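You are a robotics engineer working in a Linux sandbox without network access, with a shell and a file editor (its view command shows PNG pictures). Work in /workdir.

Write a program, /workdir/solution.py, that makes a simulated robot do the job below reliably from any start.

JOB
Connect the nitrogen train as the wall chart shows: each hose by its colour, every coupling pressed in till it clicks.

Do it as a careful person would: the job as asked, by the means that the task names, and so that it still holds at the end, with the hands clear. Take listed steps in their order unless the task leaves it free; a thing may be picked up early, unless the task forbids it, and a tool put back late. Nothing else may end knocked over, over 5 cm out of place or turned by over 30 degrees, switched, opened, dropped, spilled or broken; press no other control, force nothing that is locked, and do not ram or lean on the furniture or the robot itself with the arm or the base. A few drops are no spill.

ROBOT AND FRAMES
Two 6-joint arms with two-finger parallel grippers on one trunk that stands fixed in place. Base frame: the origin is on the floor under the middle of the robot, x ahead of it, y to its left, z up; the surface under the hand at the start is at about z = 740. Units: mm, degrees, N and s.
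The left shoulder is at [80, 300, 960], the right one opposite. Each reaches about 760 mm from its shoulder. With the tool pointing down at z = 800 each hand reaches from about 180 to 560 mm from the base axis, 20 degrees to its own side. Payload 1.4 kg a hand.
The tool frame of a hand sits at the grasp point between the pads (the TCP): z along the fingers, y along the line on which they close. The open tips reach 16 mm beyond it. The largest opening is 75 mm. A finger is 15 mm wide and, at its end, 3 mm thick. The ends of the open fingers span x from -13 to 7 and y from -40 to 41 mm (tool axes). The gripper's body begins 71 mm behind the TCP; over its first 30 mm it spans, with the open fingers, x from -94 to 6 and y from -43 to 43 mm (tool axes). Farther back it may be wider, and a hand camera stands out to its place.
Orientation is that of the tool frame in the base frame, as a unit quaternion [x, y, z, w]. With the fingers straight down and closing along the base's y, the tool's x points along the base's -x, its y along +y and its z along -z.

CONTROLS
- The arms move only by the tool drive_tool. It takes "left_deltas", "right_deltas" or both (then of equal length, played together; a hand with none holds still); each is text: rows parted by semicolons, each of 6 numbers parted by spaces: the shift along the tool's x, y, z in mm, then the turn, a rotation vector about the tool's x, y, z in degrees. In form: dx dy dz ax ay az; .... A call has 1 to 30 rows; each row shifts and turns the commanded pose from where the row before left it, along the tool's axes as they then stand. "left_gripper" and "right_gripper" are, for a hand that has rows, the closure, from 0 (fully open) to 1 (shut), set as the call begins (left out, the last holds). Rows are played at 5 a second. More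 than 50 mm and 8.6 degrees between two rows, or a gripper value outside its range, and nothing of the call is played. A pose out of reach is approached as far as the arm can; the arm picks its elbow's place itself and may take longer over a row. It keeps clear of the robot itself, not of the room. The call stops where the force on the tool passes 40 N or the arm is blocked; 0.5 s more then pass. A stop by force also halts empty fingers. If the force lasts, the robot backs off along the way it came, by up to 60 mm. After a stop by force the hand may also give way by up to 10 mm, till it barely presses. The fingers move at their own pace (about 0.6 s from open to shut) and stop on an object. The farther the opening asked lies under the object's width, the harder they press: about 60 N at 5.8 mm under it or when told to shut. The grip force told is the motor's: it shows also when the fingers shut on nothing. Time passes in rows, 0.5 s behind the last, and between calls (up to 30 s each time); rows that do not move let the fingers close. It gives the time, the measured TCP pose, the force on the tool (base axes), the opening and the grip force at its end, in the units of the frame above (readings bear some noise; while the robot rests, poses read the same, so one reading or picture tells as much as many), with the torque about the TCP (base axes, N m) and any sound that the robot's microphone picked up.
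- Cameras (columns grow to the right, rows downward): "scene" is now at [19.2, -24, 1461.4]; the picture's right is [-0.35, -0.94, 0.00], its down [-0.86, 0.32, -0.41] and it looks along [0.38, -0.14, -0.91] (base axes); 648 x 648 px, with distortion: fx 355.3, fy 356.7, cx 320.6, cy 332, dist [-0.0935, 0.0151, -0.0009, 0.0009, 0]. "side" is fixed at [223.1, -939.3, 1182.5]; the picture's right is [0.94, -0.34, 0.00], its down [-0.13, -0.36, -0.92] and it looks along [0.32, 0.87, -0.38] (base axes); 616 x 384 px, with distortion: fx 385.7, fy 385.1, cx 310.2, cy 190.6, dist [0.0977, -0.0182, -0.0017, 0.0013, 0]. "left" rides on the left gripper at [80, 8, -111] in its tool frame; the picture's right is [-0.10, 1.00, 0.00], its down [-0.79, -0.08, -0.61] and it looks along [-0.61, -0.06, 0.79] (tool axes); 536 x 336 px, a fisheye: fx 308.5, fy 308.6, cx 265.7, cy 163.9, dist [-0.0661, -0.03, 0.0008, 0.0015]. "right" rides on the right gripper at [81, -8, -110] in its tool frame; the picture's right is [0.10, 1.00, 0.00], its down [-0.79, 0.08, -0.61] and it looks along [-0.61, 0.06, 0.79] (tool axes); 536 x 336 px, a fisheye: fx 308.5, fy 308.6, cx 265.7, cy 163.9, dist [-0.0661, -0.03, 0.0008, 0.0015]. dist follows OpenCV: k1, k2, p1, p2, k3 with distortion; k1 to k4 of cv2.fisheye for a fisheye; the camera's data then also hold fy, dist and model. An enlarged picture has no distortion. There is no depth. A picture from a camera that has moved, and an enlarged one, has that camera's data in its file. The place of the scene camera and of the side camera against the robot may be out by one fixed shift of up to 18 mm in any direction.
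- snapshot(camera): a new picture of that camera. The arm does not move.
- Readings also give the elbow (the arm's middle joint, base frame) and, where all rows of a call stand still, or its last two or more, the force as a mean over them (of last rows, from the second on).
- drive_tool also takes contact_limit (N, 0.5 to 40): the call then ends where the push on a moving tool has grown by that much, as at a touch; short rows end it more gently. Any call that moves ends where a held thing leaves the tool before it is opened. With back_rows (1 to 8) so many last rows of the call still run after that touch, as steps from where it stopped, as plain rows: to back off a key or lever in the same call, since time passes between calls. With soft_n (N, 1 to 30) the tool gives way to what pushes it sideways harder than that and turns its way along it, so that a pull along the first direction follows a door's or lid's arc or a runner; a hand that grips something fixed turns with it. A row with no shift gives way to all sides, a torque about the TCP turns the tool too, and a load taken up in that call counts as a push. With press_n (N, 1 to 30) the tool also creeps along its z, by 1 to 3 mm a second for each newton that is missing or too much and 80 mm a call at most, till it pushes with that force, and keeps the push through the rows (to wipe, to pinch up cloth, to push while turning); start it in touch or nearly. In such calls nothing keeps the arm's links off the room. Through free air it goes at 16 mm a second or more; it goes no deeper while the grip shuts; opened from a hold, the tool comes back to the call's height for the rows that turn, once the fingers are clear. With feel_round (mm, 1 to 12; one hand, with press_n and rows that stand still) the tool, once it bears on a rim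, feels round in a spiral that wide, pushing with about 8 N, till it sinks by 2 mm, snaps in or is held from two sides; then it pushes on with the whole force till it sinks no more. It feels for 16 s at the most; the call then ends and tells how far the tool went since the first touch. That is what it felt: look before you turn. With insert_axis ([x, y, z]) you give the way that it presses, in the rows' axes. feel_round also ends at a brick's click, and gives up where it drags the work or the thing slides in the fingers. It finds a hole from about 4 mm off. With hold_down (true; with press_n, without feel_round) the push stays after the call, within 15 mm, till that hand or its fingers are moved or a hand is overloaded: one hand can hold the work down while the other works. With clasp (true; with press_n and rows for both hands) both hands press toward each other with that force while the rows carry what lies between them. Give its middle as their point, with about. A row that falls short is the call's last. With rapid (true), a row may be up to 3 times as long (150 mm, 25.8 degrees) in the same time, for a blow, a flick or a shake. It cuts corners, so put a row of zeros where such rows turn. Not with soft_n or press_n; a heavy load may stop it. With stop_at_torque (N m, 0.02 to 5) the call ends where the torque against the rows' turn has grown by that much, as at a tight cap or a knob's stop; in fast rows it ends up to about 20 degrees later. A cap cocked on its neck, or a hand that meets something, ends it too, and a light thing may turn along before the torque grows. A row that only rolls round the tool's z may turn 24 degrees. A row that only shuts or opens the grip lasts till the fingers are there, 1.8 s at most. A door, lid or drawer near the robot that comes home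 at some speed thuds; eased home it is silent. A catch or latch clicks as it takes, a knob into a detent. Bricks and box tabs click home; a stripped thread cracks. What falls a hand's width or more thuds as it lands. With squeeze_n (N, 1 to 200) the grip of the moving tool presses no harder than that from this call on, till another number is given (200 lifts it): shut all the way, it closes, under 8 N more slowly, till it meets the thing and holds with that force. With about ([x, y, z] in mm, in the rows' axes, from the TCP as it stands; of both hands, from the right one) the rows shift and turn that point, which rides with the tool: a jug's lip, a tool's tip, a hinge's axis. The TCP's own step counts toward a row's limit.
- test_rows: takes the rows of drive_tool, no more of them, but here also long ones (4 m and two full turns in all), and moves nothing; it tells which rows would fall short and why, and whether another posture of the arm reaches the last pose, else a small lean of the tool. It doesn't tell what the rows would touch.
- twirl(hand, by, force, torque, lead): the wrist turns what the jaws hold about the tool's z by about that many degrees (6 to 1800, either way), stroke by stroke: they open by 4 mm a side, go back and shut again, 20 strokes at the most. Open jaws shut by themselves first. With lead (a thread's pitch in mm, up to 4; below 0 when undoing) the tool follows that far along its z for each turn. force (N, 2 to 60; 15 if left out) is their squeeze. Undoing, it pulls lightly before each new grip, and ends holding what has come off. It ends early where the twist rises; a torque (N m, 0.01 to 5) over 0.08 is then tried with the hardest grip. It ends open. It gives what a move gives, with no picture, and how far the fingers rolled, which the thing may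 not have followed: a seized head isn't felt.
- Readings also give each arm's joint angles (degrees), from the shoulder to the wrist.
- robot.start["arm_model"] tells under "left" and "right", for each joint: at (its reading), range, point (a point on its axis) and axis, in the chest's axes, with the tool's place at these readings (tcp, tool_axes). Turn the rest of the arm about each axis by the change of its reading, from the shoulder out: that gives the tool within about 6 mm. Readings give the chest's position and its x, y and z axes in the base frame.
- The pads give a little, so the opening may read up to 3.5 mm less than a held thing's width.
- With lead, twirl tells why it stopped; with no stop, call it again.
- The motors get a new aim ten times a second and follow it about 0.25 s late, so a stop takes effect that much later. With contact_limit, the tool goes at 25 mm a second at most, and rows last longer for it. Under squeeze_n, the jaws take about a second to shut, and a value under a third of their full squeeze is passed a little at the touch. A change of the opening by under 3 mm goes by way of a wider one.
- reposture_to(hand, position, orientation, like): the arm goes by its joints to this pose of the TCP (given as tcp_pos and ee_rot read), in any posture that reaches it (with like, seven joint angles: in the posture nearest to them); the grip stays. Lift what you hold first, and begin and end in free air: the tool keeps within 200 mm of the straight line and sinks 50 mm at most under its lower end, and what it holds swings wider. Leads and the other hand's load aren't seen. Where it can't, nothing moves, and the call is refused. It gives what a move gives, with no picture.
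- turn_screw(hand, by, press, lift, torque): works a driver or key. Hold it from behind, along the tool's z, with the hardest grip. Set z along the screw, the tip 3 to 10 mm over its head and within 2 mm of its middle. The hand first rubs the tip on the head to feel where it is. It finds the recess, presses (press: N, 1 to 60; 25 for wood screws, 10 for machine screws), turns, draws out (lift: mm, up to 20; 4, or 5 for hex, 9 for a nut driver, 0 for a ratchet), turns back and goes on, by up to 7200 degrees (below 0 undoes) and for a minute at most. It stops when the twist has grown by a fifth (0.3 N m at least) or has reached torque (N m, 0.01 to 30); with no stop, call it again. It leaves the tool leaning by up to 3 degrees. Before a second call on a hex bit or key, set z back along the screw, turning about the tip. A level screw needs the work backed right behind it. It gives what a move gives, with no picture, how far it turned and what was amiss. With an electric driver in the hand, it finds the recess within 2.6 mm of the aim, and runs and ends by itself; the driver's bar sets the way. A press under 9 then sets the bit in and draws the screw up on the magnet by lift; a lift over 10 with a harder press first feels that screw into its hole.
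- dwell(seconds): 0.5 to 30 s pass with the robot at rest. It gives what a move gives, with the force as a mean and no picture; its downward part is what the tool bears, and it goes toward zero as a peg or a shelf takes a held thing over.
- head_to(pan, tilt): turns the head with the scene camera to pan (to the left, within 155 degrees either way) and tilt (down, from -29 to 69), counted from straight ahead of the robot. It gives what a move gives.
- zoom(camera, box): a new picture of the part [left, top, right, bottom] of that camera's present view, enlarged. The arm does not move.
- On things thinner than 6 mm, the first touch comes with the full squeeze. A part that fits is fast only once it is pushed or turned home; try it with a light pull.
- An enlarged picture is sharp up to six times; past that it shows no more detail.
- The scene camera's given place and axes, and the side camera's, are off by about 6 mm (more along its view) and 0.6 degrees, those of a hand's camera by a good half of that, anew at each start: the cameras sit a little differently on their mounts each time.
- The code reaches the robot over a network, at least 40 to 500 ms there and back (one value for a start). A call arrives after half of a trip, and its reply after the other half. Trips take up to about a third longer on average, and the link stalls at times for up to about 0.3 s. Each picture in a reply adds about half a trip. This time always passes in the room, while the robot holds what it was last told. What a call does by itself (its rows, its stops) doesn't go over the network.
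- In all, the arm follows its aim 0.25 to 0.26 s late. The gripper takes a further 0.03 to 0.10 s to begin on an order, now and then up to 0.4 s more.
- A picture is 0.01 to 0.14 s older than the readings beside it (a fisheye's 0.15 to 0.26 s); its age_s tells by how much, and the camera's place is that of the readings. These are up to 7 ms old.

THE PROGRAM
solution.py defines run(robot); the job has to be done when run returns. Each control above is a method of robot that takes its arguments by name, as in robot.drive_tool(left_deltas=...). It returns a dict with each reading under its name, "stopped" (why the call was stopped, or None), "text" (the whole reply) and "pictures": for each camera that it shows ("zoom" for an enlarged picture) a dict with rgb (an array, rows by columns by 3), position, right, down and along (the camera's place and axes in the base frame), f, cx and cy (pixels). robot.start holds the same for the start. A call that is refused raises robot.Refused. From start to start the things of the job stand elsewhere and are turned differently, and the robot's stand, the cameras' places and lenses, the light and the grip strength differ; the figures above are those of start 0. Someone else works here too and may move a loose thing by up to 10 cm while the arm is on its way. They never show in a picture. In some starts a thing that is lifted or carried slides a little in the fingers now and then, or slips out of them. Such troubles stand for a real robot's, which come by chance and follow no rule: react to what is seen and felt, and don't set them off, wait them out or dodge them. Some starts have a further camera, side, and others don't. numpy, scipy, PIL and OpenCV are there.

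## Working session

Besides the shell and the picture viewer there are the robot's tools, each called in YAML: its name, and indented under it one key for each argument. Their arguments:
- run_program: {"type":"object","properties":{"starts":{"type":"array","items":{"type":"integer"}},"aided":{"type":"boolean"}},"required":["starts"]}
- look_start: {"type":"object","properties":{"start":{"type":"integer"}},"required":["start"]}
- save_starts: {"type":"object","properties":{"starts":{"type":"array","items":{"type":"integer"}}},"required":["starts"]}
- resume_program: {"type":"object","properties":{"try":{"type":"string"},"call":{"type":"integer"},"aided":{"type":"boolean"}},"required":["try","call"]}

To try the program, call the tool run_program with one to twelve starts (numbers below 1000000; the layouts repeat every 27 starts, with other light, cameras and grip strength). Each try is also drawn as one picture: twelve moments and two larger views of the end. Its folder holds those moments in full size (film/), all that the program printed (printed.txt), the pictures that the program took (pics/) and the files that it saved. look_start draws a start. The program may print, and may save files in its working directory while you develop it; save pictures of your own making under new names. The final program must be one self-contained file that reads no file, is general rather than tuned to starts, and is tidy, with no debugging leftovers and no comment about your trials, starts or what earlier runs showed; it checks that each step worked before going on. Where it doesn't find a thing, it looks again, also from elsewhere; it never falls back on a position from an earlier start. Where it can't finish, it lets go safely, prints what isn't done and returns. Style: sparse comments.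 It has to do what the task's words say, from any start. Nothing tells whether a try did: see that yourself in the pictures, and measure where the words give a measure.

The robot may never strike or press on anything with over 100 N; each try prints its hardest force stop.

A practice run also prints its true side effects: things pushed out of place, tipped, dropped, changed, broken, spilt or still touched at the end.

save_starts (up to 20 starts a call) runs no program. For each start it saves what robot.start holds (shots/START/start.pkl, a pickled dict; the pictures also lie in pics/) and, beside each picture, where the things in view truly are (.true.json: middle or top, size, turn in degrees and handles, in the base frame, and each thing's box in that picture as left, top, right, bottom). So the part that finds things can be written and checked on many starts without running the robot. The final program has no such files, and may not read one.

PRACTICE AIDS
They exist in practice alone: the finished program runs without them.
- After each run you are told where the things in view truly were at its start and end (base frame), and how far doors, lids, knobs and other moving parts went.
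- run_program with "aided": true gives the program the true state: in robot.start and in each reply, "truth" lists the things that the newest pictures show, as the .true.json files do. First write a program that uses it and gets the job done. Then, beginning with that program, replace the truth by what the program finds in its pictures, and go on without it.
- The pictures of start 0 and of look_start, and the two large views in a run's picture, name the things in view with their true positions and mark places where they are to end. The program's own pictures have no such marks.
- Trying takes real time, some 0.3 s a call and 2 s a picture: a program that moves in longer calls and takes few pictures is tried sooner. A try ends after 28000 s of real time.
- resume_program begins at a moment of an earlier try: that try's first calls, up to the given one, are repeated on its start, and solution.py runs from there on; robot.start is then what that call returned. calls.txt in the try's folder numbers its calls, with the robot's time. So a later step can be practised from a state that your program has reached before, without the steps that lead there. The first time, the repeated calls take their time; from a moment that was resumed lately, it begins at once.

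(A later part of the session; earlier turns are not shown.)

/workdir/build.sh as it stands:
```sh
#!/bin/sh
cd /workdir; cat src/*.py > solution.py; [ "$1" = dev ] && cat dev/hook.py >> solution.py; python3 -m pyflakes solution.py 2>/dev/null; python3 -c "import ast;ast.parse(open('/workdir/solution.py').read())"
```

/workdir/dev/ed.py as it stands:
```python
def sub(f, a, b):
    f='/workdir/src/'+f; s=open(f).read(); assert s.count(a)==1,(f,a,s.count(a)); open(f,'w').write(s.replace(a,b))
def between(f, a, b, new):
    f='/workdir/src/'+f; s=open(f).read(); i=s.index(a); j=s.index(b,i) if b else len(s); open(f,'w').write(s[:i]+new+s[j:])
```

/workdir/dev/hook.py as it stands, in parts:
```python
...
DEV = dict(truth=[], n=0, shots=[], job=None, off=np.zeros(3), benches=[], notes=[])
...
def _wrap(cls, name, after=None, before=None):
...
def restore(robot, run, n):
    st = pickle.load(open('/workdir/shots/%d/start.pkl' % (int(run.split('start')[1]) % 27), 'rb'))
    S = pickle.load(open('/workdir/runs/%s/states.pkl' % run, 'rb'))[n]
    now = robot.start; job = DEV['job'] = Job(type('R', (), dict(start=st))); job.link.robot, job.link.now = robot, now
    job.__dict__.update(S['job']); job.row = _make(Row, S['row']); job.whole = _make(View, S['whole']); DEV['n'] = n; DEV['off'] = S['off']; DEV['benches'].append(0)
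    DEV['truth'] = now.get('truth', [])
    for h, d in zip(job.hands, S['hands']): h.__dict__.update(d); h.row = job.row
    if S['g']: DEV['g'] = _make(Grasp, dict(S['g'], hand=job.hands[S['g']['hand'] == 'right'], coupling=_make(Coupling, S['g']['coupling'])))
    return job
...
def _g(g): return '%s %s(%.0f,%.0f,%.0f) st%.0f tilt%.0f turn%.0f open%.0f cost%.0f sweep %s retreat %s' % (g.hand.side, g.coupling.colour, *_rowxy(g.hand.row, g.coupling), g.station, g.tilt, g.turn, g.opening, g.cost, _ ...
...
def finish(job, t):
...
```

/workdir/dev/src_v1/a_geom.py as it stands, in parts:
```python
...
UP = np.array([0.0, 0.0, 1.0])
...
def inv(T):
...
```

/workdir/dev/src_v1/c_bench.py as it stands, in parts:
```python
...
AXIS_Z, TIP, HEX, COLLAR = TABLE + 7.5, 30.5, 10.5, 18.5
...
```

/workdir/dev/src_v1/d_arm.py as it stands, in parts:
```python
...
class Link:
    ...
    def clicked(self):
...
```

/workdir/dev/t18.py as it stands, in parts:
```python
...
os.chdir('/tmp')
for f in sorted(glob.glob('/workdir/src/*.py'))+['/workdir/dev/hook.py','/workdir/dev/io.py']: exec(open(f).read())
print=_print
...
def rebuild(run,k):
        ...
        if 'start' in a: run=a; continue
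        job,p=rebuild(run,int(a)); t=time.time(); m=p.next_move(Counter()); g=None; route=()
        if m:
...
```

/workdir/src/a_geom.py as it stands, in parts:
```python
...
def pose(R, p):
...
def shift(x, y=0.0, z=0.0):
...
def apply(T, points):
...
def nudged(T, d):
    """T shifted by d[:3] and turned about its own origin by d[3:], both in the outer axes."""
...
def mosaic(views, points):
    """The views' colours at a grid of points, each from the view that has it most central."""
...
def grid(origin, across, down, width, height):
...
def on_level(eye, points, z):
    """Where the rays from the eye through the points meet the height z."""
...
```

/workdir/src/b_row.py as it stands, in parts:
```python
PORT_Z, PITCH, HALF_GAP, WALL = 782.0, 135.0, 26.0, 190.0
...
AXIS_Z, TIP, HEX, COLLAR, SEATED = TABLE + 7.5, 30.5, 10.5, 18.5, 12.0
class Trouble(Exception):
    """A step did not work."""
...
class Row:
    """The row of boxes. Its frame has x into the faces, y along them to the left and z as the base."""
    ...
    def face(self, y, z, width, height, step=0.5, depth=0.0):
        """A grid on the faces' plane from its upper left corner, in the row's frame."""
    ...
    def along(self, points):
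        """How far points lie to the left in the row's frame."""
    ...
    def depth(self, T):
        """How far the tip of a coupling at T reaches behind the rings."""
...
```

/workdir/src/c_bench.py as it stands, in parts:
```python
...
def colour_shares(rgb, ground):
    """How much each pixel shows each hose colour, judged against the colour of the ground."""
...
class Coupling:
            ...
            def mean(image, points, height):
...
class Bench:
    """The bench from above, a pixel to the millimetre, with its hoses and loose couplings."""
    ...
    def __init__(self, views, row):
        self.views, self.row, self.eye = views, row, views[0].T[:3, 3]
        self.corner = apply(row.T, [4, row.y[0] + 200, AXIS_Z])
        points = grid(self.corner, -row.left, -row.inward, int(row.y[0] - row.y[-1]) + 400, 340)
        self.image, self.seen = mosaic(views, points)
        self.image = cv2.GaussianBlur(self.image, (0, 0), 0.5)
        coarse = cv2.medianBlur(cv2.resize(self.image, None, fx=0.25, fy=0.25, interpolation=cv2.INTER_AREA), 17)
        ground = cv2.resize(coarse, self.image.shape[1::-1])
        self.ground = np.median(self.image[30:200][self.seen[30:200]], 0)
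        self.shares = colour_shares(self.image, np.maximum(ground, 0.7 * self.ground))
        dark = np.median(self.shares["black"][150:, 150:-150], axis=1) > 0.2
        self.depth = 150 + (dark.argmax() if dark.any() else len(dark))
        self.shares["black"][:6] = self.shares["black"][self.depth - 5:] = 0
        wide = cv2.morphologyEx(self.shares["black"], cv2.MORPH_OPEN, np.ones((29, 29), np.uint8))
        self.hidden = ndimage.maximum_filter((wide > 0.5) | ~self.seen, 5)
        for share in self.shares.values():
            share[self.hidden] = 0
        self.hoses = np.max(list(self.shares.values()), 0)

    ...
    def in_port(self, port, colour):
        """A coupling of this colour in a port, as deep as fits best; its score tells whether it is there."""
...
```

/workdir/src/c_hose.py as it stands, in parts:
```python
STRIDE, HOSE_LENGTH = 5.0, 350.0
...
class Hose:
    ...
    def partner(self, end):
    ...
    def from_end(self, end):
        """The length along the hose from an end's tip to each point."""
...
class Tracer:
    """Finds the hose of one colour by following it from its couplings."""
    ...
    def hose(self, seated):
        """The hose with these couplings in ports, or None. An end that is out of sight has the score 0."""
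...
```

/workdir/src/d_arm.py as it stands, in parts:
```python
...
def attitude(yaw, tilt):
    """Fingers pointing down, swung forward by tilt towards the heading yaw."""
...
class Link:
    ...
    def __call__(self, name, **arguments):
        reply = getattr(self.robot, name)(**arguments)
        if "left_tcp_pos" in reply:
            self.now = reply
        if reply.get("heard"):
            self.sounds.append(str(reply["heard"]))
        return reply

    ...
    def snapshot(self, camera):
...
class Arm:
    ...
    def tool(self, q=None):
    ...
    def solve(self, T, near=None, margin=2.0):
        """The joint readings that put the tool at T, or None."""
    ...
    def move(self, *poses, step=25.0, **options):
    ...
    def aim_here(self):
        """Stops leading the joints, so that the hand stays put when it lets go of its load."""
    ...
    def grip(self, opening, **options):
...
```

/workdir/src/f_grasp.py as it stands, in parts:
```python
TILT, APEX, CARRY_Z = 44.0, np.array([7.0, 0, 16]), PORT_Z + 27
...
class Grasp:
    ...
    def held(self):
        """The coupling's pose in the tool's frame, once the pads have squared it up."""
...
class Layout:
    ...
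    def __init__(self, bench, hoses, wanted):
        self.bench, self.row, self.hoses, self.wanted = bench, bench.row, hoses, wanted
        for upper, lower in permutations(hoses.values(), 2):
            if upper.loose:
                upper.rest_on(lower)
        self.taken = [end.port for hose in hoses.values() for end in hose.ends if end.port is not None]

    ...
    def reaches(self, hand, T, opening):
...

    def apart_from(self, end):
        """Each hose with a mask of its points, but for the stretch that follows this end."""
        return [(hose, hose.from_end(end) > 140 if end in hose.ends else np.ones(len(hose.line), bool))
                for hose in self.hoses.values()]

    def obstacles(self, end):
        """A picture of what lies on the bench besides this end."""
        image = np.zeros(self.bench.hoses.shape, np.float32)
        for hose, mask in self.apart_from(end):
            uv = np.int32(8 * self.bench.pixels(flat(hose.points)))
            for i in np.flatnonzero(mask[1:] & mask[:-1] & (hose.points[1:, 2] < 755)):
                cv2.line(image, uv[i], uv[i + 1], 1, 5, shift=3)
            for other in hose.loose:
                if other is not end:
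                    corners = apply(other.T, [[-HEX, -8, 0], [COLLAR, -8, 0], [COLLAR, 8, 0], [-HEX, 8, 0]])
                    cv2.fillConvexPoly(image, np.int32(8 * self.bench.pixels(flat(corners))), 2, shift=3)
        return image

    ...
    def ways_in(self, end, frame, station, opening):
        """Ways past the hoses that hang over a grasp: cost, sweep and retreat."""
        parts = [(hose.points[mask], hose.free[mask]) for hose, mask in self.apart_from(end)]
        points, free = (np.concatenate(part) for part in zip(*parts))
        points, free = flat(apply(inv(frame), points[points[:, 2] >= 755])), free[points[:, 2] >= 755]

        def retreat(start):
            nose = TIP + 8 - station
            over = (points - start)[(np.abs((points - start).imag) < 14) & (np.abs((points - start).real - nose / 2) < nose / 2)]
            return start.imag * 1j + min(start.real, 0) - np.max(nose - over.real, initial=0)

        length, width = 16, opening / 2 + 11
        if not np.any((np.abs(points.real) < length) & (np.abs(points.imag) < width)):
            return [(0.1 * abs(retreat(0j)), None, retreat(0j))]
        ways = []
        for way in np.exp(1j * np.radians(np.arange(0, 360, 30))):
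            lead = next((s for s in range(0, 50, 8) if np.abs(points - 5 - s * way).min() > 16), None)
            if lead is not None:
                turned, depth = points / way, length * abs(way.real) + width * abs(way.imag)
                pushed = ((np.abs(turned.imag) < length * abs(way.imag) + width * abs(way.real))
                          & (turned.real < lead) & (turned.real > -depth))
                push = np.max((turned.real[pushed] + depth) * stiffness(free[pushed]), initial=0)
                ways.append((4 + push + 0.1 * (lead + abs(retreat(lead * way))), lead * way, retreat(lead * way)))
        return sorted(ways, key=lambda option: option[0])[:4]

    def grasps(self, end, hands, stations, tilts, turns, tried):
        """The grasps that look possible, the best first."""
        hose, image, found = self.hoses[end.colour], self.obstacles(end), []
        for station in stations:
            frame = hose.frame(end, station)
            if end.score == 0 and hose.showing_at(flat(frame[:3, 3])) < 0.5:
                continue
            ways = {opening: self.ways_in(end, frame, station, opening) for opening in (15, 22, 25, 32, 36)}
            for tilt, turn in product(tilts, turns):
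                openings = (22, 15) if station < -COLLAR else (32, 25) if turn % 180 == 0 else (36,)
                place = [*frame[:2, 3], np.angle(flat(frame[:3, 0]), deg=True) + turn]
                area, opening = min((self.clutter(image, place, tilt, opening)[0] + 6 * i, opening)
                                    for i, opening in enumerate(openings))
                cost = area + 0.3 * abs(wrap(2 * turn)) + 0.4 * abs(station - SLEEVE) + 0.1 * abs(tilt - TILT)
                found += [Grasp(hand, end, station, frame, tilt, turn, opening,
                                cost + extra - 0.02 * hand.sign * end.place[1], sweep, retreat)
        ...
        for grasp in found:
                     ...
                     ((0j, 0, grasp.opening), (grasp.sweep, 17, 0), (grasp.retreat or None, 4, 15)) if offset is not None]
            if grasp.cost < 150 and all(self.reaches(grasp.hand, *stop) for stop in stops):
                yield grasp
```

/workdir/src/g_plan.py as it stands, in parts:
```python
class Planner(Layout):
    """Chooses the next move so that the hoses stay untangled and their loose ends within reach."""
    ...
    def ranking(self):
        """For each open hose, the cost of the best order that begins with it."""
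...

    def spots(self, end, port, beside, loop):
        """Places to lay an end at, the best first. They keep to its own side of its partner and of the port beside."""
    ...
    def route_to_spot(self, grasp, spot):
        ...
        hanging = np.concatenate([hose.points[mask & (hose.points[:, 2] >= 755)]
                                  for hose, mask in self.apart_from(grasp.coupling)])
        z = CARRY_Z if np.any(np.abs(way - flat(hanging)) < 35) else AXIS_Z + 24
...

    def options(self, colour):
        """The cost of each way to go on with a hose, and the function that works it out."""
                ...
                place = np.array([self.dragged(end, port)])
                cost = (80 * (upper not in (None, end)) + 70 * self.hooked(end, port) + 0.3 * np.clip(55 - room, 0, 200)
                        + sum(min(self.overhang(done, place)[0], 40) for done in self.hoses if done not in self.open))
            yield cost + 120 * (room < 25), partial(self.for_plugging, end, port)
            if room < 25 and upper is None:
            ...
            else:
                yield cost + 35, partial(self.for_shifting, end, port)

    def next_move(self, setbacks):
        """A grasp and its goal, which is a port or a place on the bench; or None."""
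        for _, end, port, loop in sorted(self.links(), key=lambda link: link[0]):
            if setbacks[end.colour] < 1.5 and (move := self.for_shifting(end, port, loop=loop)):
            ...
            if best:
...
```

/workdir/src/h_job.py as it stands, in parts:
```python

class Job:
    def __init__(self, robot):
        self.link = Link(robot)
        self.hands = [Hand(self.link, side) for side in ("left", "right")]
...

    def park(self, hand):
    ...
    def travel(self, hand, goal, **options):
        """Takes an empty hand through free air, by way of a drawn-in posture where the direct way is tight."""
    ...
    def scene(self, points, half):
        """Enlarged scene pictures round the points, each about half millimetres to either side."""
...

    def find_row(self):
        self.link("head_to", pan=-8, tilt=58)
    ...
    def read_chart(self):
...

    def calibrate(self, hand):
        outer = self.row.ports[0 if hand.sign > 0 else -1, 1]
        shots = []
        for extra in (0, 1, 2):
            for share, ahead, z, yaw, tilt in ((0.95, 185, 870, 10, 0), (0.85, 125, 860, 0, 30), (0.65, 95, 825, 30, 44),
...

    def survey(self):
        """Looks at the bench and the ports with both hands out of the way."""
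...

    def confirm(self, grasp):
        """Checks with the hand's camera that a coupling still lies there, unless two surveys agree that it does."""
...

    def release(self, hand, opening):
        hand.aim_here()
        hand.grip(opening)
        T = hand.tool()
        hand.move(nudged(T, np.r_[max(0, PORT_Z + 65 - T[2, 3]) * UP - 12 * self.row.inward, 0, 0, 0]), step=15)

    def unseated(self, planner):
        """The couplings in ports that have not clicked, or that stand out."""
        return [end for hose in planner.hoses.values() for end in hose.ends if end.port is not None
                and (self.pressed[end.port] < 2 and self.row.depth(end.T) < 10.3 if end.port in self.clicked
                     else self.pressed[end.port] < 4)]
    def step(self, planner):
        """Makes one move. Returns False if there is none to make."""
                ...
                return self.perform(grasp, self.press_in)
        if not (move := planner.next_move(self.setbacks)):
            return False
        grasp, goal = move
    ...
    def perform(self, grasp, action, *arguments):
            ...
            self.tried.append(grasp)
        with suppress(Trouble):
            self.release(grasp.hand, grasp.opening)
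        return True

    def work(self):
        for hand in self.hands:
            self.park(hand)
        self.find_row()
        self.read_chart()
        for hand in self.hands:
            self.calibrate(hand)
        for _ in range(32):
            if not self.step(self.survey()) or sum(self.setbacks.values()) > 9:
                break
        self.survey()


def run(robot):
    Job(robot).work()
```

View /workdir/v/a.png

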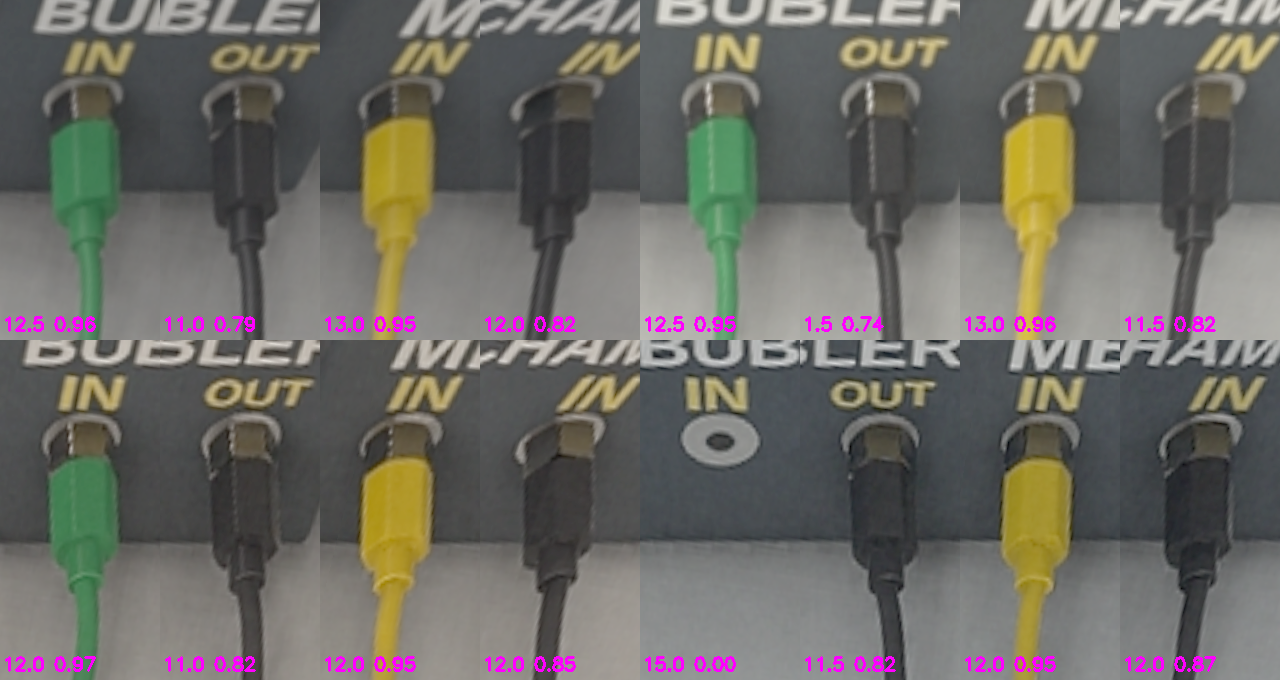

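```bash
cd /workdir && python3 - <<'EOF'
exec(open('/workdir/dev/ed.py').read())
between('c_bench.py','        share = colour_shares(image, self.ground)[colour]','        out = (match.max(1)','''        angles = np.linspace(0, 6.3, 24)[:, None]
        rim = np.cos(angles) * row.left + np.sin(angles) * UP

        def silhouette(*cylinders):
            shape = np.zeros(image.shape[:2], np.float32)
            for length, radius in cylinders:
                points = np.vstack([place - ahead * row.inward + radius * rim for ahead in (0, length)])
                uv = 2 * (corner - on_level(self.eye, points, PORT_Z)) @ np.c_[row.left, row.inward]
                cv2.fillConvexPoly(shape, cv2.convexHull(np.int32(8 * uv)), 1, shift=3)
            return cv2.GaussianBlur(shape, (0, 0), 1)

        share = colour_shares(image, self.ground)[colour]
        if colour == "black":
            # Black shows only as darker than what lies behind it: the ring, the face or the bench.
            grey = image.mean(2, dtype=np.float32)
            behind = np.maximum(np.minimum(grey[:, :9].mean(1), grey[:, -9:].mean(1))[:, None],
                                silhouette((0, 8)) * np.float32(0.7 * self.ground.mean()))
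            share = np.clip((0.95 - grey / behind) / 0.35, 0, 1)
        match = cv2.matchTemplate(share, silhouette((27, 8.2), (35, 5), (70, 3))[6:70, 6:63], cv2.TM_CCOEFF_NORMED)
''')
EOF
sed -n 138,170p src/c_bench.py
cat > dev/t21.py <<'EOF'
import sys; sys.argv=sys.argv[:1]
exec(open('/workdir/dev/t18.py').read())
Tracer.hose=lambda *a:None
for run in ('025_start0','025_start1','025_start3','025_start6'):
    n=max(int(x) for x in re.findall(r'SURVEY (\d+) ',open('/workdir/runs/'+run+'/log.txt').read()))
    out=[]
    for k in list(range(1,n-5,4))+list(range(n-5,n+1)):
        job,p=rebuild(run,k); row=job.row
        out.append('S%d '%k+' '.join('%.1f|%.2f'%(row.depth(c.T),c.score) for c in [p.bench.in_port(q,'black') for q in (6,9)]))
    print(run,'; '.join(out))
EOF
python3 dev/t21.py
```

```text
            found.append(best(rough + around(np.arange(-2, 2.1, 0.5), np.arange(-12, 13, 2))))
        kept = []
        for (x, y, heading), score in sorted(found, key=lambda f: -f[1]):
            if score > 0.5 and all(np.hypot(*(c.place[:2] - [x, y])) > 14 for c in kept):
                kept.append(Coupling(colour, level([x, y, AXIS_Z], heading), score))
        return kept

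    def in_port(self, port, colour):
        """A coupling of this colour in a port, as deep as fits best; its score tells whether it is there."""
        row, place = self.row, self.row.ports[port]
        corner = place + 17 * row.left - 12 * row.inward
        image = mosaic(self.views, grid(corner, -row.left / 2, -row.inward / 2, 69, 100))[0]
        angles = np.linspace(0, 6.3, 24)[:, None]
        rim = np.cos(angles) * row.left + np.sin(angles) * UP

        def silhouette(*cylinders):
            shape = np.zeros(image.shape[:2], np.float32)
            for length, radius in cylinders:
                points = np.vstack([place - ahead * row.inward + radius * rim for ahead in (0, length)])
                uv = 2 * (corner - on_level(self.eye, points, PORT_Z)) @ np.c_[row.left, row.inward]
                cv2.fillConvexPoly(shape, cv2.convexHull(np.int32(8 * uv)), 1, shift=3)
            return cv2.GaussianBlur(shape, (0, 0), 1)

        share = colour_shares(image, self.ground)[colour]
        if colour == "black":
            # Black shows only as darker than what lies behind it: the ring, the face or the bench.
            grey = image.mean(2, dtype=np.float32)
            behind = np.maximum(np.minimum(grey[:, :9].mean(1), grey[:, -9:].mean(1))[:, None],
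                                silhouette((0, 8)) * np.float32(0.7 * self.ground.mean()))
            share = np.clip((0.95 - grey / behind) / 0.35, 0, 1)
        match = cv2.matchTemplate(share, silhouette((27, 8.2), (35, 5), (70, 3))[6:70, 6:63], cv2.TM_CCOEFF_NORMED)
        out = (match.max(1).argmax() - 6) / 2
        return Coupling(colour, row.before(port, out - SEATED), match.max(), port)
[45 0s] SURVEY 2   MISSING {'red', 'blue', 'black', 'yellow', 'green'}
[131 0s] SURVEY 4   MISSING {'red', 'blue', 'black', 'yellow', 'green'}
[319 0s] SURVEY 6   MISSING {'red', 'blue', 'black', 'yellow', 'green'}
[457 0s] SURVEY 8   MISSING {'red', 'blue', 'black', 'yellow', 'green'}
[494 0s] SURVEY 10   MISSING {'red', 'blue', 'black', 'yellow', 'green'}
[521 0s] SURVEY 12   MISSING {'red', 'blue', 'black', 'yellow', 'green'}
[558 0s] SURVEY 14   MISSING {'red', 'blue', 'black', 'yellow', 'green'}
[587 0s] SURVEY 16   MISSING {'red', 'blue', 'black', 'yellow', 'green'}
[590 0s] SURVEY 18   MISSING {'red', 'blue', 'black', 'yellow', 'green'}
025_start0 S1 15.0|0.05 9.5|0.23; S5 15.0|0.06 5.0|0.20; S9 15.0|0.03 5.5|0.21; S13 15.0|0.02 10.0|0.23; S14 15.0|0.03 9.5|0.22; S15 15.0|0.03 10.0|0.22; S16 15.0|0.02 11.5|0.85; S17 11.0|0.81 12.0|0.85; S18 11.0|0.82 12.0|0.85
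[45 0s] SURVEY 20   MISSING {'red', 'blue', 'black', 'yellow', 'green'}
[140 0s] SURVEY 22   MISSING {'red', 'blue', 'black', 'yellow', 'green'}
[221 0s] SURVEY 24   MISSING {'red', 'blue', 'black', 'yellow', 'green'}
[354 0s] SURVEY 26   MISSING {'red', 'blue', 'black', 'yellow', 'green'}
[392 0s] SURVEY 28   MISSING {'red', 'blue', 'black', 'yellow', 'green'}
[416 0s] SURVEY 30   MISSING {'red', 'blue', 'black', 'yellow', 'green'}
[434 0s] SURVEY 32   MISSING {'red', 'blue', 'black', 'yellow', 'green'}
[454 0s] SURVEY 34   MISSING {'red', 'blue', 'black', 'yellow', 'green'}
[488 0s] SURVEY 36   MISSING {'red', 'blue', 'black', 'yellow', 'green'}
[491 0s] SURVEY 38   MISSING {'red', 'blue', 'black', 'yellow', 'green'}
025_start1 S1 1.0|0.05 10.0|0.06; S5 15.0|0.00 10.0|0.07; S9 13.0|0.01 9.0|0.07; S13 15.0|0.02 13.5|0.05; S14 10.0|0.03 13.0|0.07; S15 8.5|0.77 13.5|0.06; S16 8.5|0.75 10.0|0.03; S17 7.5|0.77 10.0|0.06; S18 4.0|0.77 11.5|0.85; S19 4.0|0.78 11.5|0.84
[45 0s] SURVEY 40   MISSING {'red', 'blue', 'black', 'yellow', 'green'}
[143 0s] SURVEY 42   MISSING {'red', 'blue', 'black', 'yellow', 'green'}
[254 0s] SURVEY 44   MISSING {'red', 'blue', 'black', 'yellow', 'green'}
[287 0s] SURVEY 46   MISSING {'red', 'blue', 'black', 'yellow', 'green'}
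[300 0s] SURVEY 48   MISSING {'red', 'blue', 'black', 'yellow', 'green'}
[331 0s] SURVEY 50   MISSING {'red', 'blue', 'black', 'yellow', 'green'}
[354 0s] SURVEY 52   MISSING {'red', 'blue', 'black', 'yellow', 'green'}
[387 0s] SURVEY 54   MISSING {'red', 'blue', 'black', 'yellow', 'green'}
[390 0s] SURVEY 56   MISSING {'red', 'blue', 'black', 'yellow', 'green'}
025_start3 S1 7.0|0.07 7.5|0.13; S5 9.5|0.08 7.5|0.09; S9 9.5|0.09 12.0|0.88; S10 9.5|0.81 12.5|0.88; S11 11.5|0.84 12.5|0.88; S12 11.5|0.81 12.5|0.88; S13 11.5|0.83 12.0|0.88; S14 11.0|0.83 12.0|0.87; S15 11.0|0.84 12.0|0.87
[45 0s] SURVEY 58   MISSING {'red', 'blue', 'black', 'yellow', 'green'}
[137 0s] SURVEY 60   MISSING {'red', 'blue', 'black', 'yellow', 'green'}
[205 0s] SURVEY 62   MISSING {'red', 'blue', 'black', 'yellow', 'green'}
[258 0s] SURVEY 64   MISSING {'red', 'blue', 'black', 'yellow', 'green'}
[405 0s] SURVEY 66   MISSING {'red', 'blue', 'black', 'yellow', 'green'}
[437 0s] SURVEY 68   MISSING {'red', 'blue', 'black', 'yellow', 'green'}
[448 0s] SURVEY 70   MISSING {'red', 'blue', 'black', 'yellow', 'green'}
[470 0s] SURVEY 72   MISSING {'red', 'blue', 'black', 'yellow', 'green'}
[497 0s] SURVEY 74   MISSING {'red', 'blue', 'black', 'yellow', 'green'}
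[517 0s] SURVEY 76   MISSING {'red', 'blue', 'black', 'yellow', 'green'}
025_start6 S1 13.5|0.09 3.0|0.07; S5 13.5|0.10 8.0|0.09; S9 9.5|0.05 13.0|0.09; S13 15.0|0.09 13.0|0.09; S15 12.5|0.08 14.0|0.08; S16 11.5|0.10 8.5|0.08; S17 13.0|0.11 15.0|0.06; S18 9.0|0.06 12.0|0.90; S19 11.5|0.88 12.5|0.88; S20 11.5|0.85 12.0|0.89
```

```bash
cd /workdir && python3 - <<'EOF'
exec(open('/workdir/dev/ed.py').read())
between('c_bench.py','        corner = place + 17 * row.left','        out = (match.max(1)','''        corner = place + 17 * row.left + 10 * row.inward
        image = mosaic(self.views, grid(corner, -row.left / 2, -row.inward / 2, 69, 144))[0]
        angles = np.linspace(0, 6.3, 24)[:, None]
        rim = np.cos(angles) * row.left + np.sin(angles) * UP

        def silhouette(*cylinders):
            shape = np.zeros(image.shape[:2], np.float32)
            for *span, radius in cylinders:
                points = np.vstack([place - ahead * row.inward + radius * rim for ahead in span])
                uv = 2 * (corner - on_level(self.eye, points, PORT_Z)) @ np.c_[row.left, row.inward]
                cv2.fillConvexPoly(shape, cv2.convexHull(np.int32(8 * uv)), 1, shift=3)
            return cv2.GaussianBlur(shape, (0, 0), 1)

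        share = colour_shares(image, self.ground)[colour]
        shape = silhouette((0 if colour == "black" else 8, 27, 8.2), (27, 35, 5), (35, 70, 3))[6:114, 6:63]
        weight = np.ones_like(share)
        if colour == "black":
            # Black shows well against the ring and the bench, but hardly against the face.
            grey = image.mean(2, dtype=np.float32) / self.ground.mean(dtype=np.float32)
            behind = np.maximum(np.minimum(grey[:, :7].mean(1), grey[:, -7:].mean(1))[:, None], 0.7 * silhouette((0, 0, 8.5)))
            weight = np.clip(behind / 0.35 - 0.9, 0.1, 1)
            share = np.clip((0.95 - grey / behind) / 0.35, 0, 1)
        sums = [cv2.matchTemplate(weight * a, b, cv2.TM_CCORR) for a, b in ((share, shape), (share, 0 * shape + 1), (1, shape))]
        match = 2 * sums[0] / (sums[1] + sums[2])
''')
EOF
sed -i 's/^Tracer.hose=/print=_print; _say=lambda *a:None\nTracer.hose=/' dev/t21.py
cat >> dev/t21.py <<'EOF'
    print('   ',' '.join('%d:%.1f|%.2f'%(q,row.depth(c.T),c.score) for col,qs in job.wanted.items() for q in qs for c in [p.bench.in_port(q,col)]))
EOF
python3 dev/t21.py
```

```text
025_start0 S1 15.0|0.15 15.0|0.13; S5 15.0|0.15 15.0|0.13; S9 15.0|0.16 15.0|0.14; S13 15.0|0.16 15.0|0.14; S14 15.0|0.16 15.0|0.14; S15 15.0|0.15 15.0|0.13; S16 15.0|0.15 12.0|0.92; S17 12.5|0.89 12.5|0.91; S18 12.5|0.89 12.5|0.91
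    0:11.5|0.93 2:10.5|0.93 1:11.5|0.94 3:12.0|0.94 4:11.5|0.93 7:12.0|0.93 5:11.0|0.93 8:11.5|0.93 6:12.5|0.89 9:12.5|0.91
025_start1 S1 15.0|0.16 15.0|0.15; S5 15.0|0.17 15.0|0.16; S9 15.0|0.17 15.0|0.15; S13 15.0|0.16 15.0|0.15; S14 15.0|0.16 15.0|0.15; S15 12.0|0.86 15.0|0.14; S16 12.0|0.85 15.0|0.14; S17 12.0|0.85 15.0|0.14; S18 12.0|0.86 12.0|0.90; S19 12.0|0.86 12.0|0.90
    0:11.5|0.93 2:10.0|0.94 1:12.0|0.94 3:12.0|0.93 4:12.0|0.93 7:12.0|0.94 5:11.0|0.93 8:10.5|0.93 6:12.0|0.86 9:12.0|0.90
025_start3 S1 15.0|0.17 15.0|0.15; S5 15.0|0.18 15.0|0.15; S9 15.0|0.18 12.0|0.92; S10 12.0|0.87 12.0|0.91; S11 12.0|0.89 12.0|0.91; S12 12.0|0.89 12.0|0.91; S13 12.0|0.88 12.0|0.91; S14 12.0|0.88 12.0|0.91; S15 12.0|0.88 12.0|0.91
    0:11.5|0.94 2:11.5|0.95 1:11.5|0.94 3:11.0|0.93 4:12.0|0.93 7:11.5|0.93 5:11.0|0.94 8:11.0|0.93 6:12.0|0.88 9:12.0|0.91
025_start6 S1 15.0|0.16 15.0|0.17; S5 15.0|0.16 15.0|0.17; S9 15.0|0.16 15.0|0.17; S13 15.0|0.16 15.0|0.16; S15 15.0|0.16 15.0|0.16; S16 15.0|0.16 15.0|0.16; S17 15.0|0.16 15.0|0.16; S18 15.0|0.16 12.0|0.93; S19 11.5|0.90 12.0|0.92; S20 11.5|0.90 12.0|0.92
    0:11.5|0.93 2:10.5|0.94 1:15.0|0.00 3:11.5|0.95 4:11.5|0.94 7:11.0|0.93 5:15.0|0.00 8:15.0|0.00 6:11.5|0.90 9:12.0|0.92
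```

```bash
cd /workdir && python3 - <<'EOF'
exec(open('/workdir/dev/ed.py').read())
sub('c_bench.py','(0 if colour == "black" else 8, 27, 8.2), (27, 35, 5), (35, 70, 3))','(0 if colour == "black" else 8.7, 27.3, 8.2), (27, 35.3, 5), (35, 70, 3))')
sub('c_bench.py','dark = np.median(self.shares["black"][150:, 150:-150], axis=1) > 0.2','dark = np.median((self.shares["black"] * self.seen)[150:, 150:-150], axis=1) > 0.2')
sub('d_arm.py','''        reply = getattr(self.robot, name)(**arguments)
''','''        try:
            reply = getattr(self.robot, name)(**arguments)
        except self.robot.Refused as refusal:
            raise Trouble(f"{name} was refused: {refusal}") from refusal
''')
between('h_job.py','    def find_row(self):','    def calibrate(self, hand):','''    def read_room(self):
        """Finds the ports and reads the chart, with the head turned elsewhere if need be."""
        for pan, tilt in ((-8, 58), (-8, 52), (-20, 60), (4, 60)):
            self.link("head_to", pan=pan, tilt=tilt)
            self.whole, self.row = self.link.snapshot("scene"), None
            try:
                faces = self.scene([np.array([480.0, y, PORT_Z]) for y in (330, -60, -450)], 230)
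                self.row = Row(faces)
                for view in faces:
                    view.T[2, 3] += self.row.eye_lift
                wall = self.scene([apply(self.row.T, [WALL, self.row.y.mean(), 1030])], 380)
                self.wanted = read_chart(wall, faces, self.row)
                return
            except Trouble as trouble:
                print(f"{trouble}; looking again")
        raise Trouble("the ports and the chart could not be read")

''')
sub('h_job.py','''        shots = []
        for extra in (0, 1, 2):''','''        hand.row, shots = self.row, []
        for extra in (0, 1, 2):''')
between('h_job.py','    def survey(self):','    def confirm(self, grasp):','''    def close_looks(self):
        """The bench as the hands' cameras show it from above."""
        benches = []
        for hand in self.hands:
            for share in (0.25, 0.75):
                y = self.row.y.mean() + hand.sign * share * np.ptp(self.row.y) / 2
                if (q := hand.solve(pose(attitude(0, 0), apply(self.row.T, [-190, y, 985])))) is not None:
                    self.travel(hand, q, **{f"{hand.side}_gripper": 0})
                    benches.append(Bench([hand.snapshot()], self.row))
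            self.park(hand)
        return benches

    def survey(self):
        """Looks at the bench and the ports with both hands out of the way, and from close by for a missing hose."""
        for hand in self.hands:
            self.park(hand)
        span = np.linspace(self.row.y[0] - 40, self.row.y[-1] + 40, 3)
        bench = Bench(self.scene([apply(self.row.T, [-120, y, AXIS_Z]) for y in span], 215), self.row)
        hoses, taken, close_looks = {}, set(), cache(self.close_looks)
        for colour, ports in self.wanted.items():
            seated = [end for port in ports
                      if (end := bench.in_port(port, colour)).score > (0.5 if port in self.clicked else 0.7)]
            taken.update(end.port for end in seated)
            if hose := Tracer(bench, colour).hose(seated) or max(
                    filter(None, (Tracer(other, colour).hose(seated) for other in close_looks())),
                    key=lambda hose: hose.score, default=None):
                hoses[colour] = hose
        self.clicked &= taken
        return Planner(bench, hoses, self.wanted, self.hands, self.tried)

''')
sub('h_job.py','self.row.depth(end.T) < 10.3','self.row.depth(end.T) < 9.3')
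between('h_job.py','    def work(self):',None,'''    def work(self):
        for hand in self.hands:
            self.park(hand)
        self.read_room()
        for hand in self.hands:
            self.calibrate(hand)
        idle = 0
        for _ in range(MOST_STEPS):
            try:
                planner = self.survey()
                idle = 0 if self.step(planner) else idle + 1
                if idle > 2 or idle and not self.undone():
                    return
            except Trouble as trouble:
                print(f"{trouble}; drawing back")
                self.draw_back()
        self.survey()

    def draw_back(self):
        """Opens the hands and parks them."""
        for hand in self.hands:
            if self.row is not None and hand.tool()[2, 3] < PORT_Z + 50:
                self.release(hand, 30)
            with suppress(Trouble):
                self.park(hand)

    def undone(self):
        return [colour for colour, ports in self.wanted.items() if not self.clicked.issuperset(ports)]


def run(robot):
    job = Job(robot)
    try:
        job.work()
    except Trouble as trouble:
        print(trouble)
    job.draw_back()
    if not job.wanted:
        print("Not done: no hose is connected.")
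    elif job.undone():
        print("Not done: these hoses are not fully connected:", ", ".join(job.undone()))
    else:
        print("Done: every coupling has clicked into the port that the chart names.")
''')
sub('h_job.py','''        with suppress(Trouble):
            self.release(grasp.hand, grasp.opening)
''','''        self.release(grasp.hand, grasp.opening)
''')
between('h_job.py','    def release(self, hand, opening):','    def unseated(','''    def release(self, hand, opening):
        with suppress(Trouble):
            hand.aim_here()
        with suppress(Trouble):
            hand.grip(opening)
        with suppress(Trouble):
            T = hand.tool()
            hand.move(nudged(T, np.r_[max(0, PORT_Z + 65 - T[2, 3]) * UP - 12 * self.row.inward, 0, 0, 0]), step=15)

''')
sub('h_job.py','''

class Job:''','''

MOST_STEPS = 50


class Job:''')
sub('h_job.py','''        if not (move := planner.next_move(self.setbacks)):
            return False''','''        if not (move := planner.next_move(self.setbacks, 150) or planner.next_move(self.setbacks, 400)):
            return False''')
sub('g_plan.py','''    def next_move(self, setbacks):
        """A grasp and its goal, which is a port or a place on the bench; or None."""
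''','''    def next_move(self, setbacks, dearest):
        """A grasp up to a cost and its goal, which is a port or a place on the bench; or None."""
        self.dearest = dearest
''')
sub('f_grasp.py','if grasp.cost < 150 and','if grasp.cost < self.dearest and')
sub('f_grasp.py','self.bench, self.row, self.hoses, self.wanted = bench, bench.row, hoses, wanted','self.bench, self.row, self.hoses, self.wanted, self.dearest = bench, bench.row, hoses, wanted, np.inf')
import re
h=open('/workdir/dev/hook.py').read()
h=h[:h.index('def run(robot):')]+'''_run = run
_wrap(Job, '__init__', lambda self, r, *a: DEV.update(job=self))
def run(robot):
    t = time.time()
    try: _run(robot)
    finally: finish(DEV['job'], t)
'''
h=h.replace("job = DEV['job'] = Job(type('R', (), dict(start=st)))","job = DEV['job'] = Job(type('R', (), dict(start=st, Refused=KeyError)))")
open('/workdir/dev/hook.py','w').write(h)
for f in ('t18','t16'):
    t=open('/workdir/dev/%s.py'%f).read().replace('next_move(Counter())','next_move(Counter(),150)'); open('/workdir/dev/%s.py'%f,'w').write(t)
EOF
cat > dev/t22.py <<'EOF'
# options per colour: t22.py RUN survey
import sys; A=sys.argv[1:]; sys.argv=sys.argv[:1]
exec(open('/workdir/dev/t18.py').read())
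_say=lambda *a:None
job,p=rebuild(A[0],int(A[1])); p.dearest=400
print({k:round(v) for k,v in p.ranking().items()})
for c in p.open:
    if len(A)>2 and c not in A[2:]: continue
    for cost,plan in p.options(c):
        m=plan(); print(c,round(cost),plan.func.__name__,m and _g(m[0]), m and (np.round(apply(inv(job.row.T),m[1][:3,3])[:2]) if np.ndim(m[1]) else m[1]))
EOF
python3 dev/t22.py 025_start0 10 red yellow; python3 dev/t22.py 025_start1 7 red yellow; python3 dev/t22.py 025_start1 14;  python3 dev/t18.py 025_start0 10 025_start1 7 14 | grep -v SURVEY
```

```text
{'red': 79, 'yellow': 79, 'black': 129}
red 0 for_plugging None None
red 35 for_shifting None None
yellow 70 for_plugging right yellow(118,-448,24) st-3 tilt44 turn0 open32 cost-5 sweep None retreat (0,0) 4
yellow 105 for_shifting right yellow(118,-448,24) st-3 tilt44 turn0 open32 cost-5 sweep None retreat (0,0) [ -91. -412.]
yellow 0 for_plugging right yellow(72,-500,16) st-3 tilt44 turn0 open32 cost-6 sweep None retreat (0,0) 7
yellow 35 for_shifting right yellow(72,-500,16) st-3 tilt44 turn0 open32 cost-6 sweep None retreat (0,0) [ -55. -524.]
{'red': 88, 'yellow': 88, 'black': 153}
red 0 for_plugging None None
red 35 for_shifting left red(37,-112,24) st-26 tilt44 turn0 open22 cost163 sweep (0,8) retreat (0,8) [-55. -88.]
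yellow 70 for_plugging right yellow(96,-499,-8) st-3 tilt44 turn0 open32 cost-4 sweep None retreat (0,0) 4
yellow 105 for_shifting right yellow(96,-499,-8) st-3 tilt44 turn0 open32 cost-4 sweep None retreat (0,0) [ -79. -475.]
yellow 132 for_plugging right yellow(97,-549,-10) st-6 tilt44 turn0 open32 cost10 sweep (0,8) retreat (0,8) 7
yellow 37 for_shifting right yellow(96,-499,-8) st-3 tilt44 turn0 open32 cost-4 sweep None retreat (0,0) [ -91. -451.]
{'black': 0}
black 4 for_plugging right black(66,-633,-8) st-3 tilt44 turn0 open32 cost-7 sweep None retreat (0,0) 6
black 39 for_shifting right black(66,-633,-8) st-3 tilt44 turn0 open32 cost-7 sweep None retreat (0,0) [ -55. -609.]
black 4 for_plugging right black(81,-680,-8) st-3 tilt44 turn0 open32 cost-8 sweep None retreat (0,0) 9
black 39 for_shifting right black(81,-680,-8) st-3 tilt44 turn0 open32 cost-8 sweep None retreat (0,0) [ -55. -680.]
025_start0 10 right yellow(72,-500,16) st-3 tilt44 turn0 open32 cost-6 sweep None retreat (0,0) 7 4 {'red': 79, 'yel': 79, 'bla': 129} [70, 105, 0, 35] t0.4
025_start1 7 right yellow(96,-499,-8) st-3 tilt44 turn0 open32 cost-4 sweep None retreat (0,0) SPOT 4 {'red': 88, 'yel': 88, 'bla': 153} [70, 105, 132, 37] t0.6
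025_start1 14 right black(66,-633,-8) st-3 tilt44 turn0 open32 cost-7 sweep None retreat (0,0) 6 4 {'bla': 0} [4, 39, 4, 39] t0.0
```

View /workdir/v/s.png

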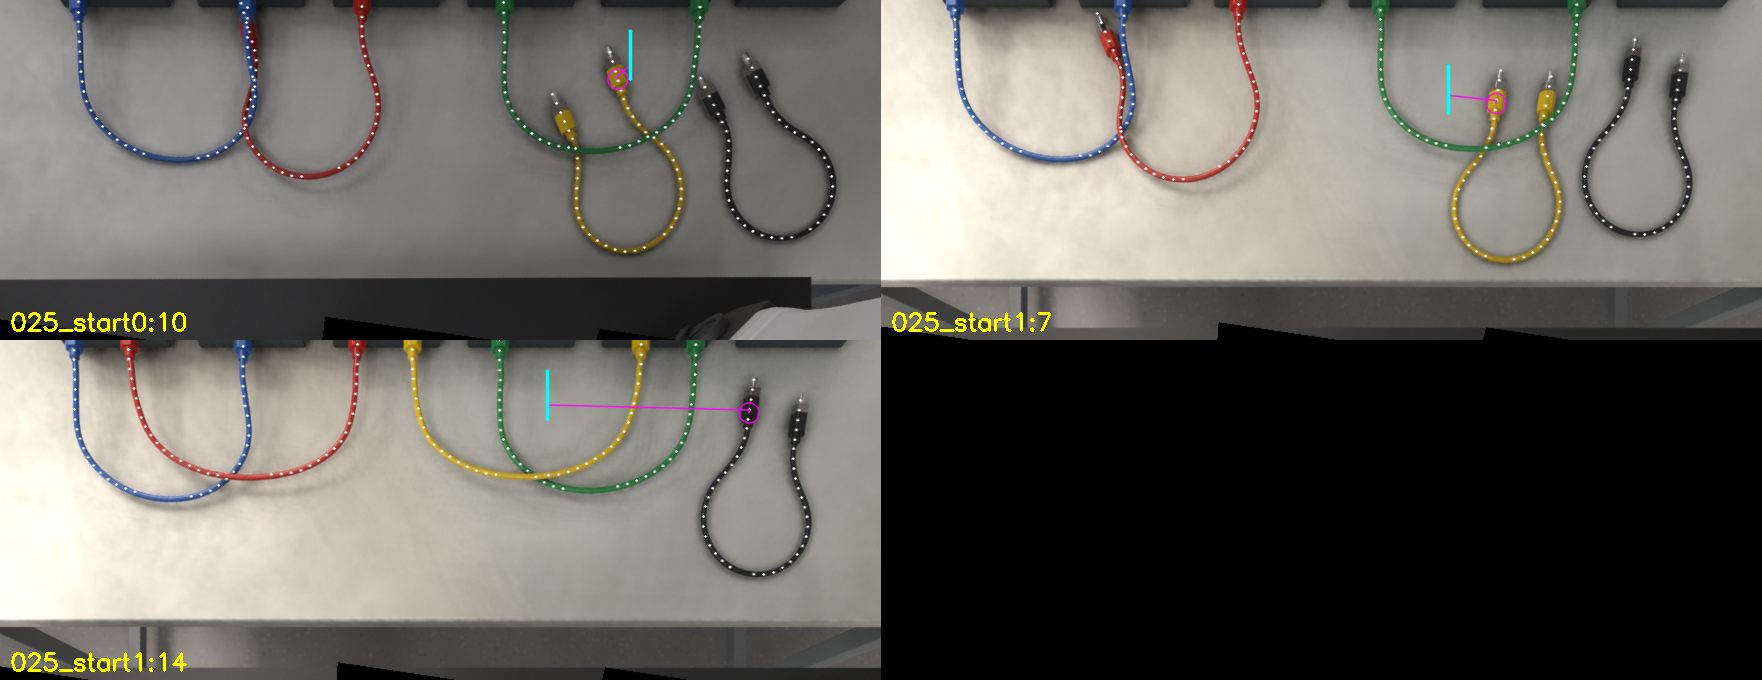

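```bash
cd /workdir && python3 - <<'EOF'
exec(open('/workdir/dev/ed.py').read())
sub('f_grasp.py','''    def apart_from(self, end):
        """Each hose with a mask of its points, but for the stretch that follows this end."""
        return [(hose, hose.from_end(end) > 140 if''','''    def apart_from(self, end, station):
        """Each hose with a mask of its points, but for the stretch from this end to well past a station."""
        return [(hose, hose.from_end(end) > max(140, 75 - station) if''')
sub('f_grasp.py','def obstacles(self, end):','def obstacles(self, end, station=0):')
sub('f_grasp.py','''        for hose, mask in self.apart_from(end):
            uv''','''        for hose, mask in self.apart_from(end, station):
            uv''')
sub('f_grasp.py','for hose, mask in self.apart_from(end)]','for hose, mask in self.apart_from(end, station)]')
sub('f_grasp.py','''        hose, image, found = self.hoses[end.colour], self.obstacles(end), []
        for station in stations:
            frame = hose.frame(end, station)
''','''        hose, found = self.hoses[end.colour], []
        for station in stations:
            frame, image = hose.frame(end, station), self.obstacles(end, station)
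''')
sub('g_plan.py','self.apart_from(grasp.coupling)])','self.apart_from(grasp.coupling, grasp.station)])')
sub('g_plan.py','''    def spots(self, end''','''    def for_drawing(self, end):
        """A grasp far back on the hose, and a goal that draws the end out of a tight place along its hose."""
        hose = self.hoses[end.colour]
        anchor = apply(hose.partner(end).T, [-COLLAR, 0, 0])
        for grasp in islice(self.grasps(end, self.hands, (-70, -100, -135, -170), (TILT, 30, 15, 0), (0, 180), self.tried), 12):
            frame = grasp.frame @ shift(-55)
            T = frame @ inv(grasp.frame) @ end.T
            if (np.linalg.norm(frame[:3, 3] - anchor) < HOSE_LENGTH + grasp.station - 25
                    and self.reaches(grasp.hand, T @ inv(grasp.held()), grasp.opening)):
                return grasp, T
        return None

    def spots(self, end''')
sub('g_plan.py','''                yield cost + 35, partial(self.for_shifting, end, port)
''','''                yield cost + 35, partial(self.for_shifting, end, port)
            yield cost + 70, partial(self.for_drawing, end)
''')
sub('g_plan.py','''0.3 * np.clip(55 - room, 0, 200)
''','''0.3 * np.clip(55 - room, 0, 200)
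                        + 0.04 * abs(self.row.along(end.place) - self.row.y[port])
''')
EOF
python3 dev/t18.py 025_start0 10 025_start1 7 14 025_start6 20| grep -v SURVEY; ./build.sh dev
```

```text
025_start0 10 left red(28,-133,16) st-135 tilt44 turn180 open22 cost65 sweep None retreat (-139,0) SPOT 4 {'red': 79, 'yel': 79, 'bla': 129} [0, 35, 70] t0.3
025_start1 7 left red(37,-112,24) st-170 tilt44 turn180 open22 cost63 sweep None retreat (0,0) SPOT 4 {'red': 88, 'yel': 88, 'bla': 153} [0, 35, 70] t0.3
025_start1 14 right black(81,-680,-8) st-3 tilt44 turn0 open32 cost-8 sweep None retreat (0,0) 9 4 {'bla': 0} [12, 47, 82, 5, 40, 75] t0.0
025_start6 20 left red(33,-108,22) st-26 tilt44 turn-20 open22 cost20 sweep (0,-0) retreat (0,0) SPOT 4 {'red': 29, 'gre': 29} [0, 35, 70] t0.2
```

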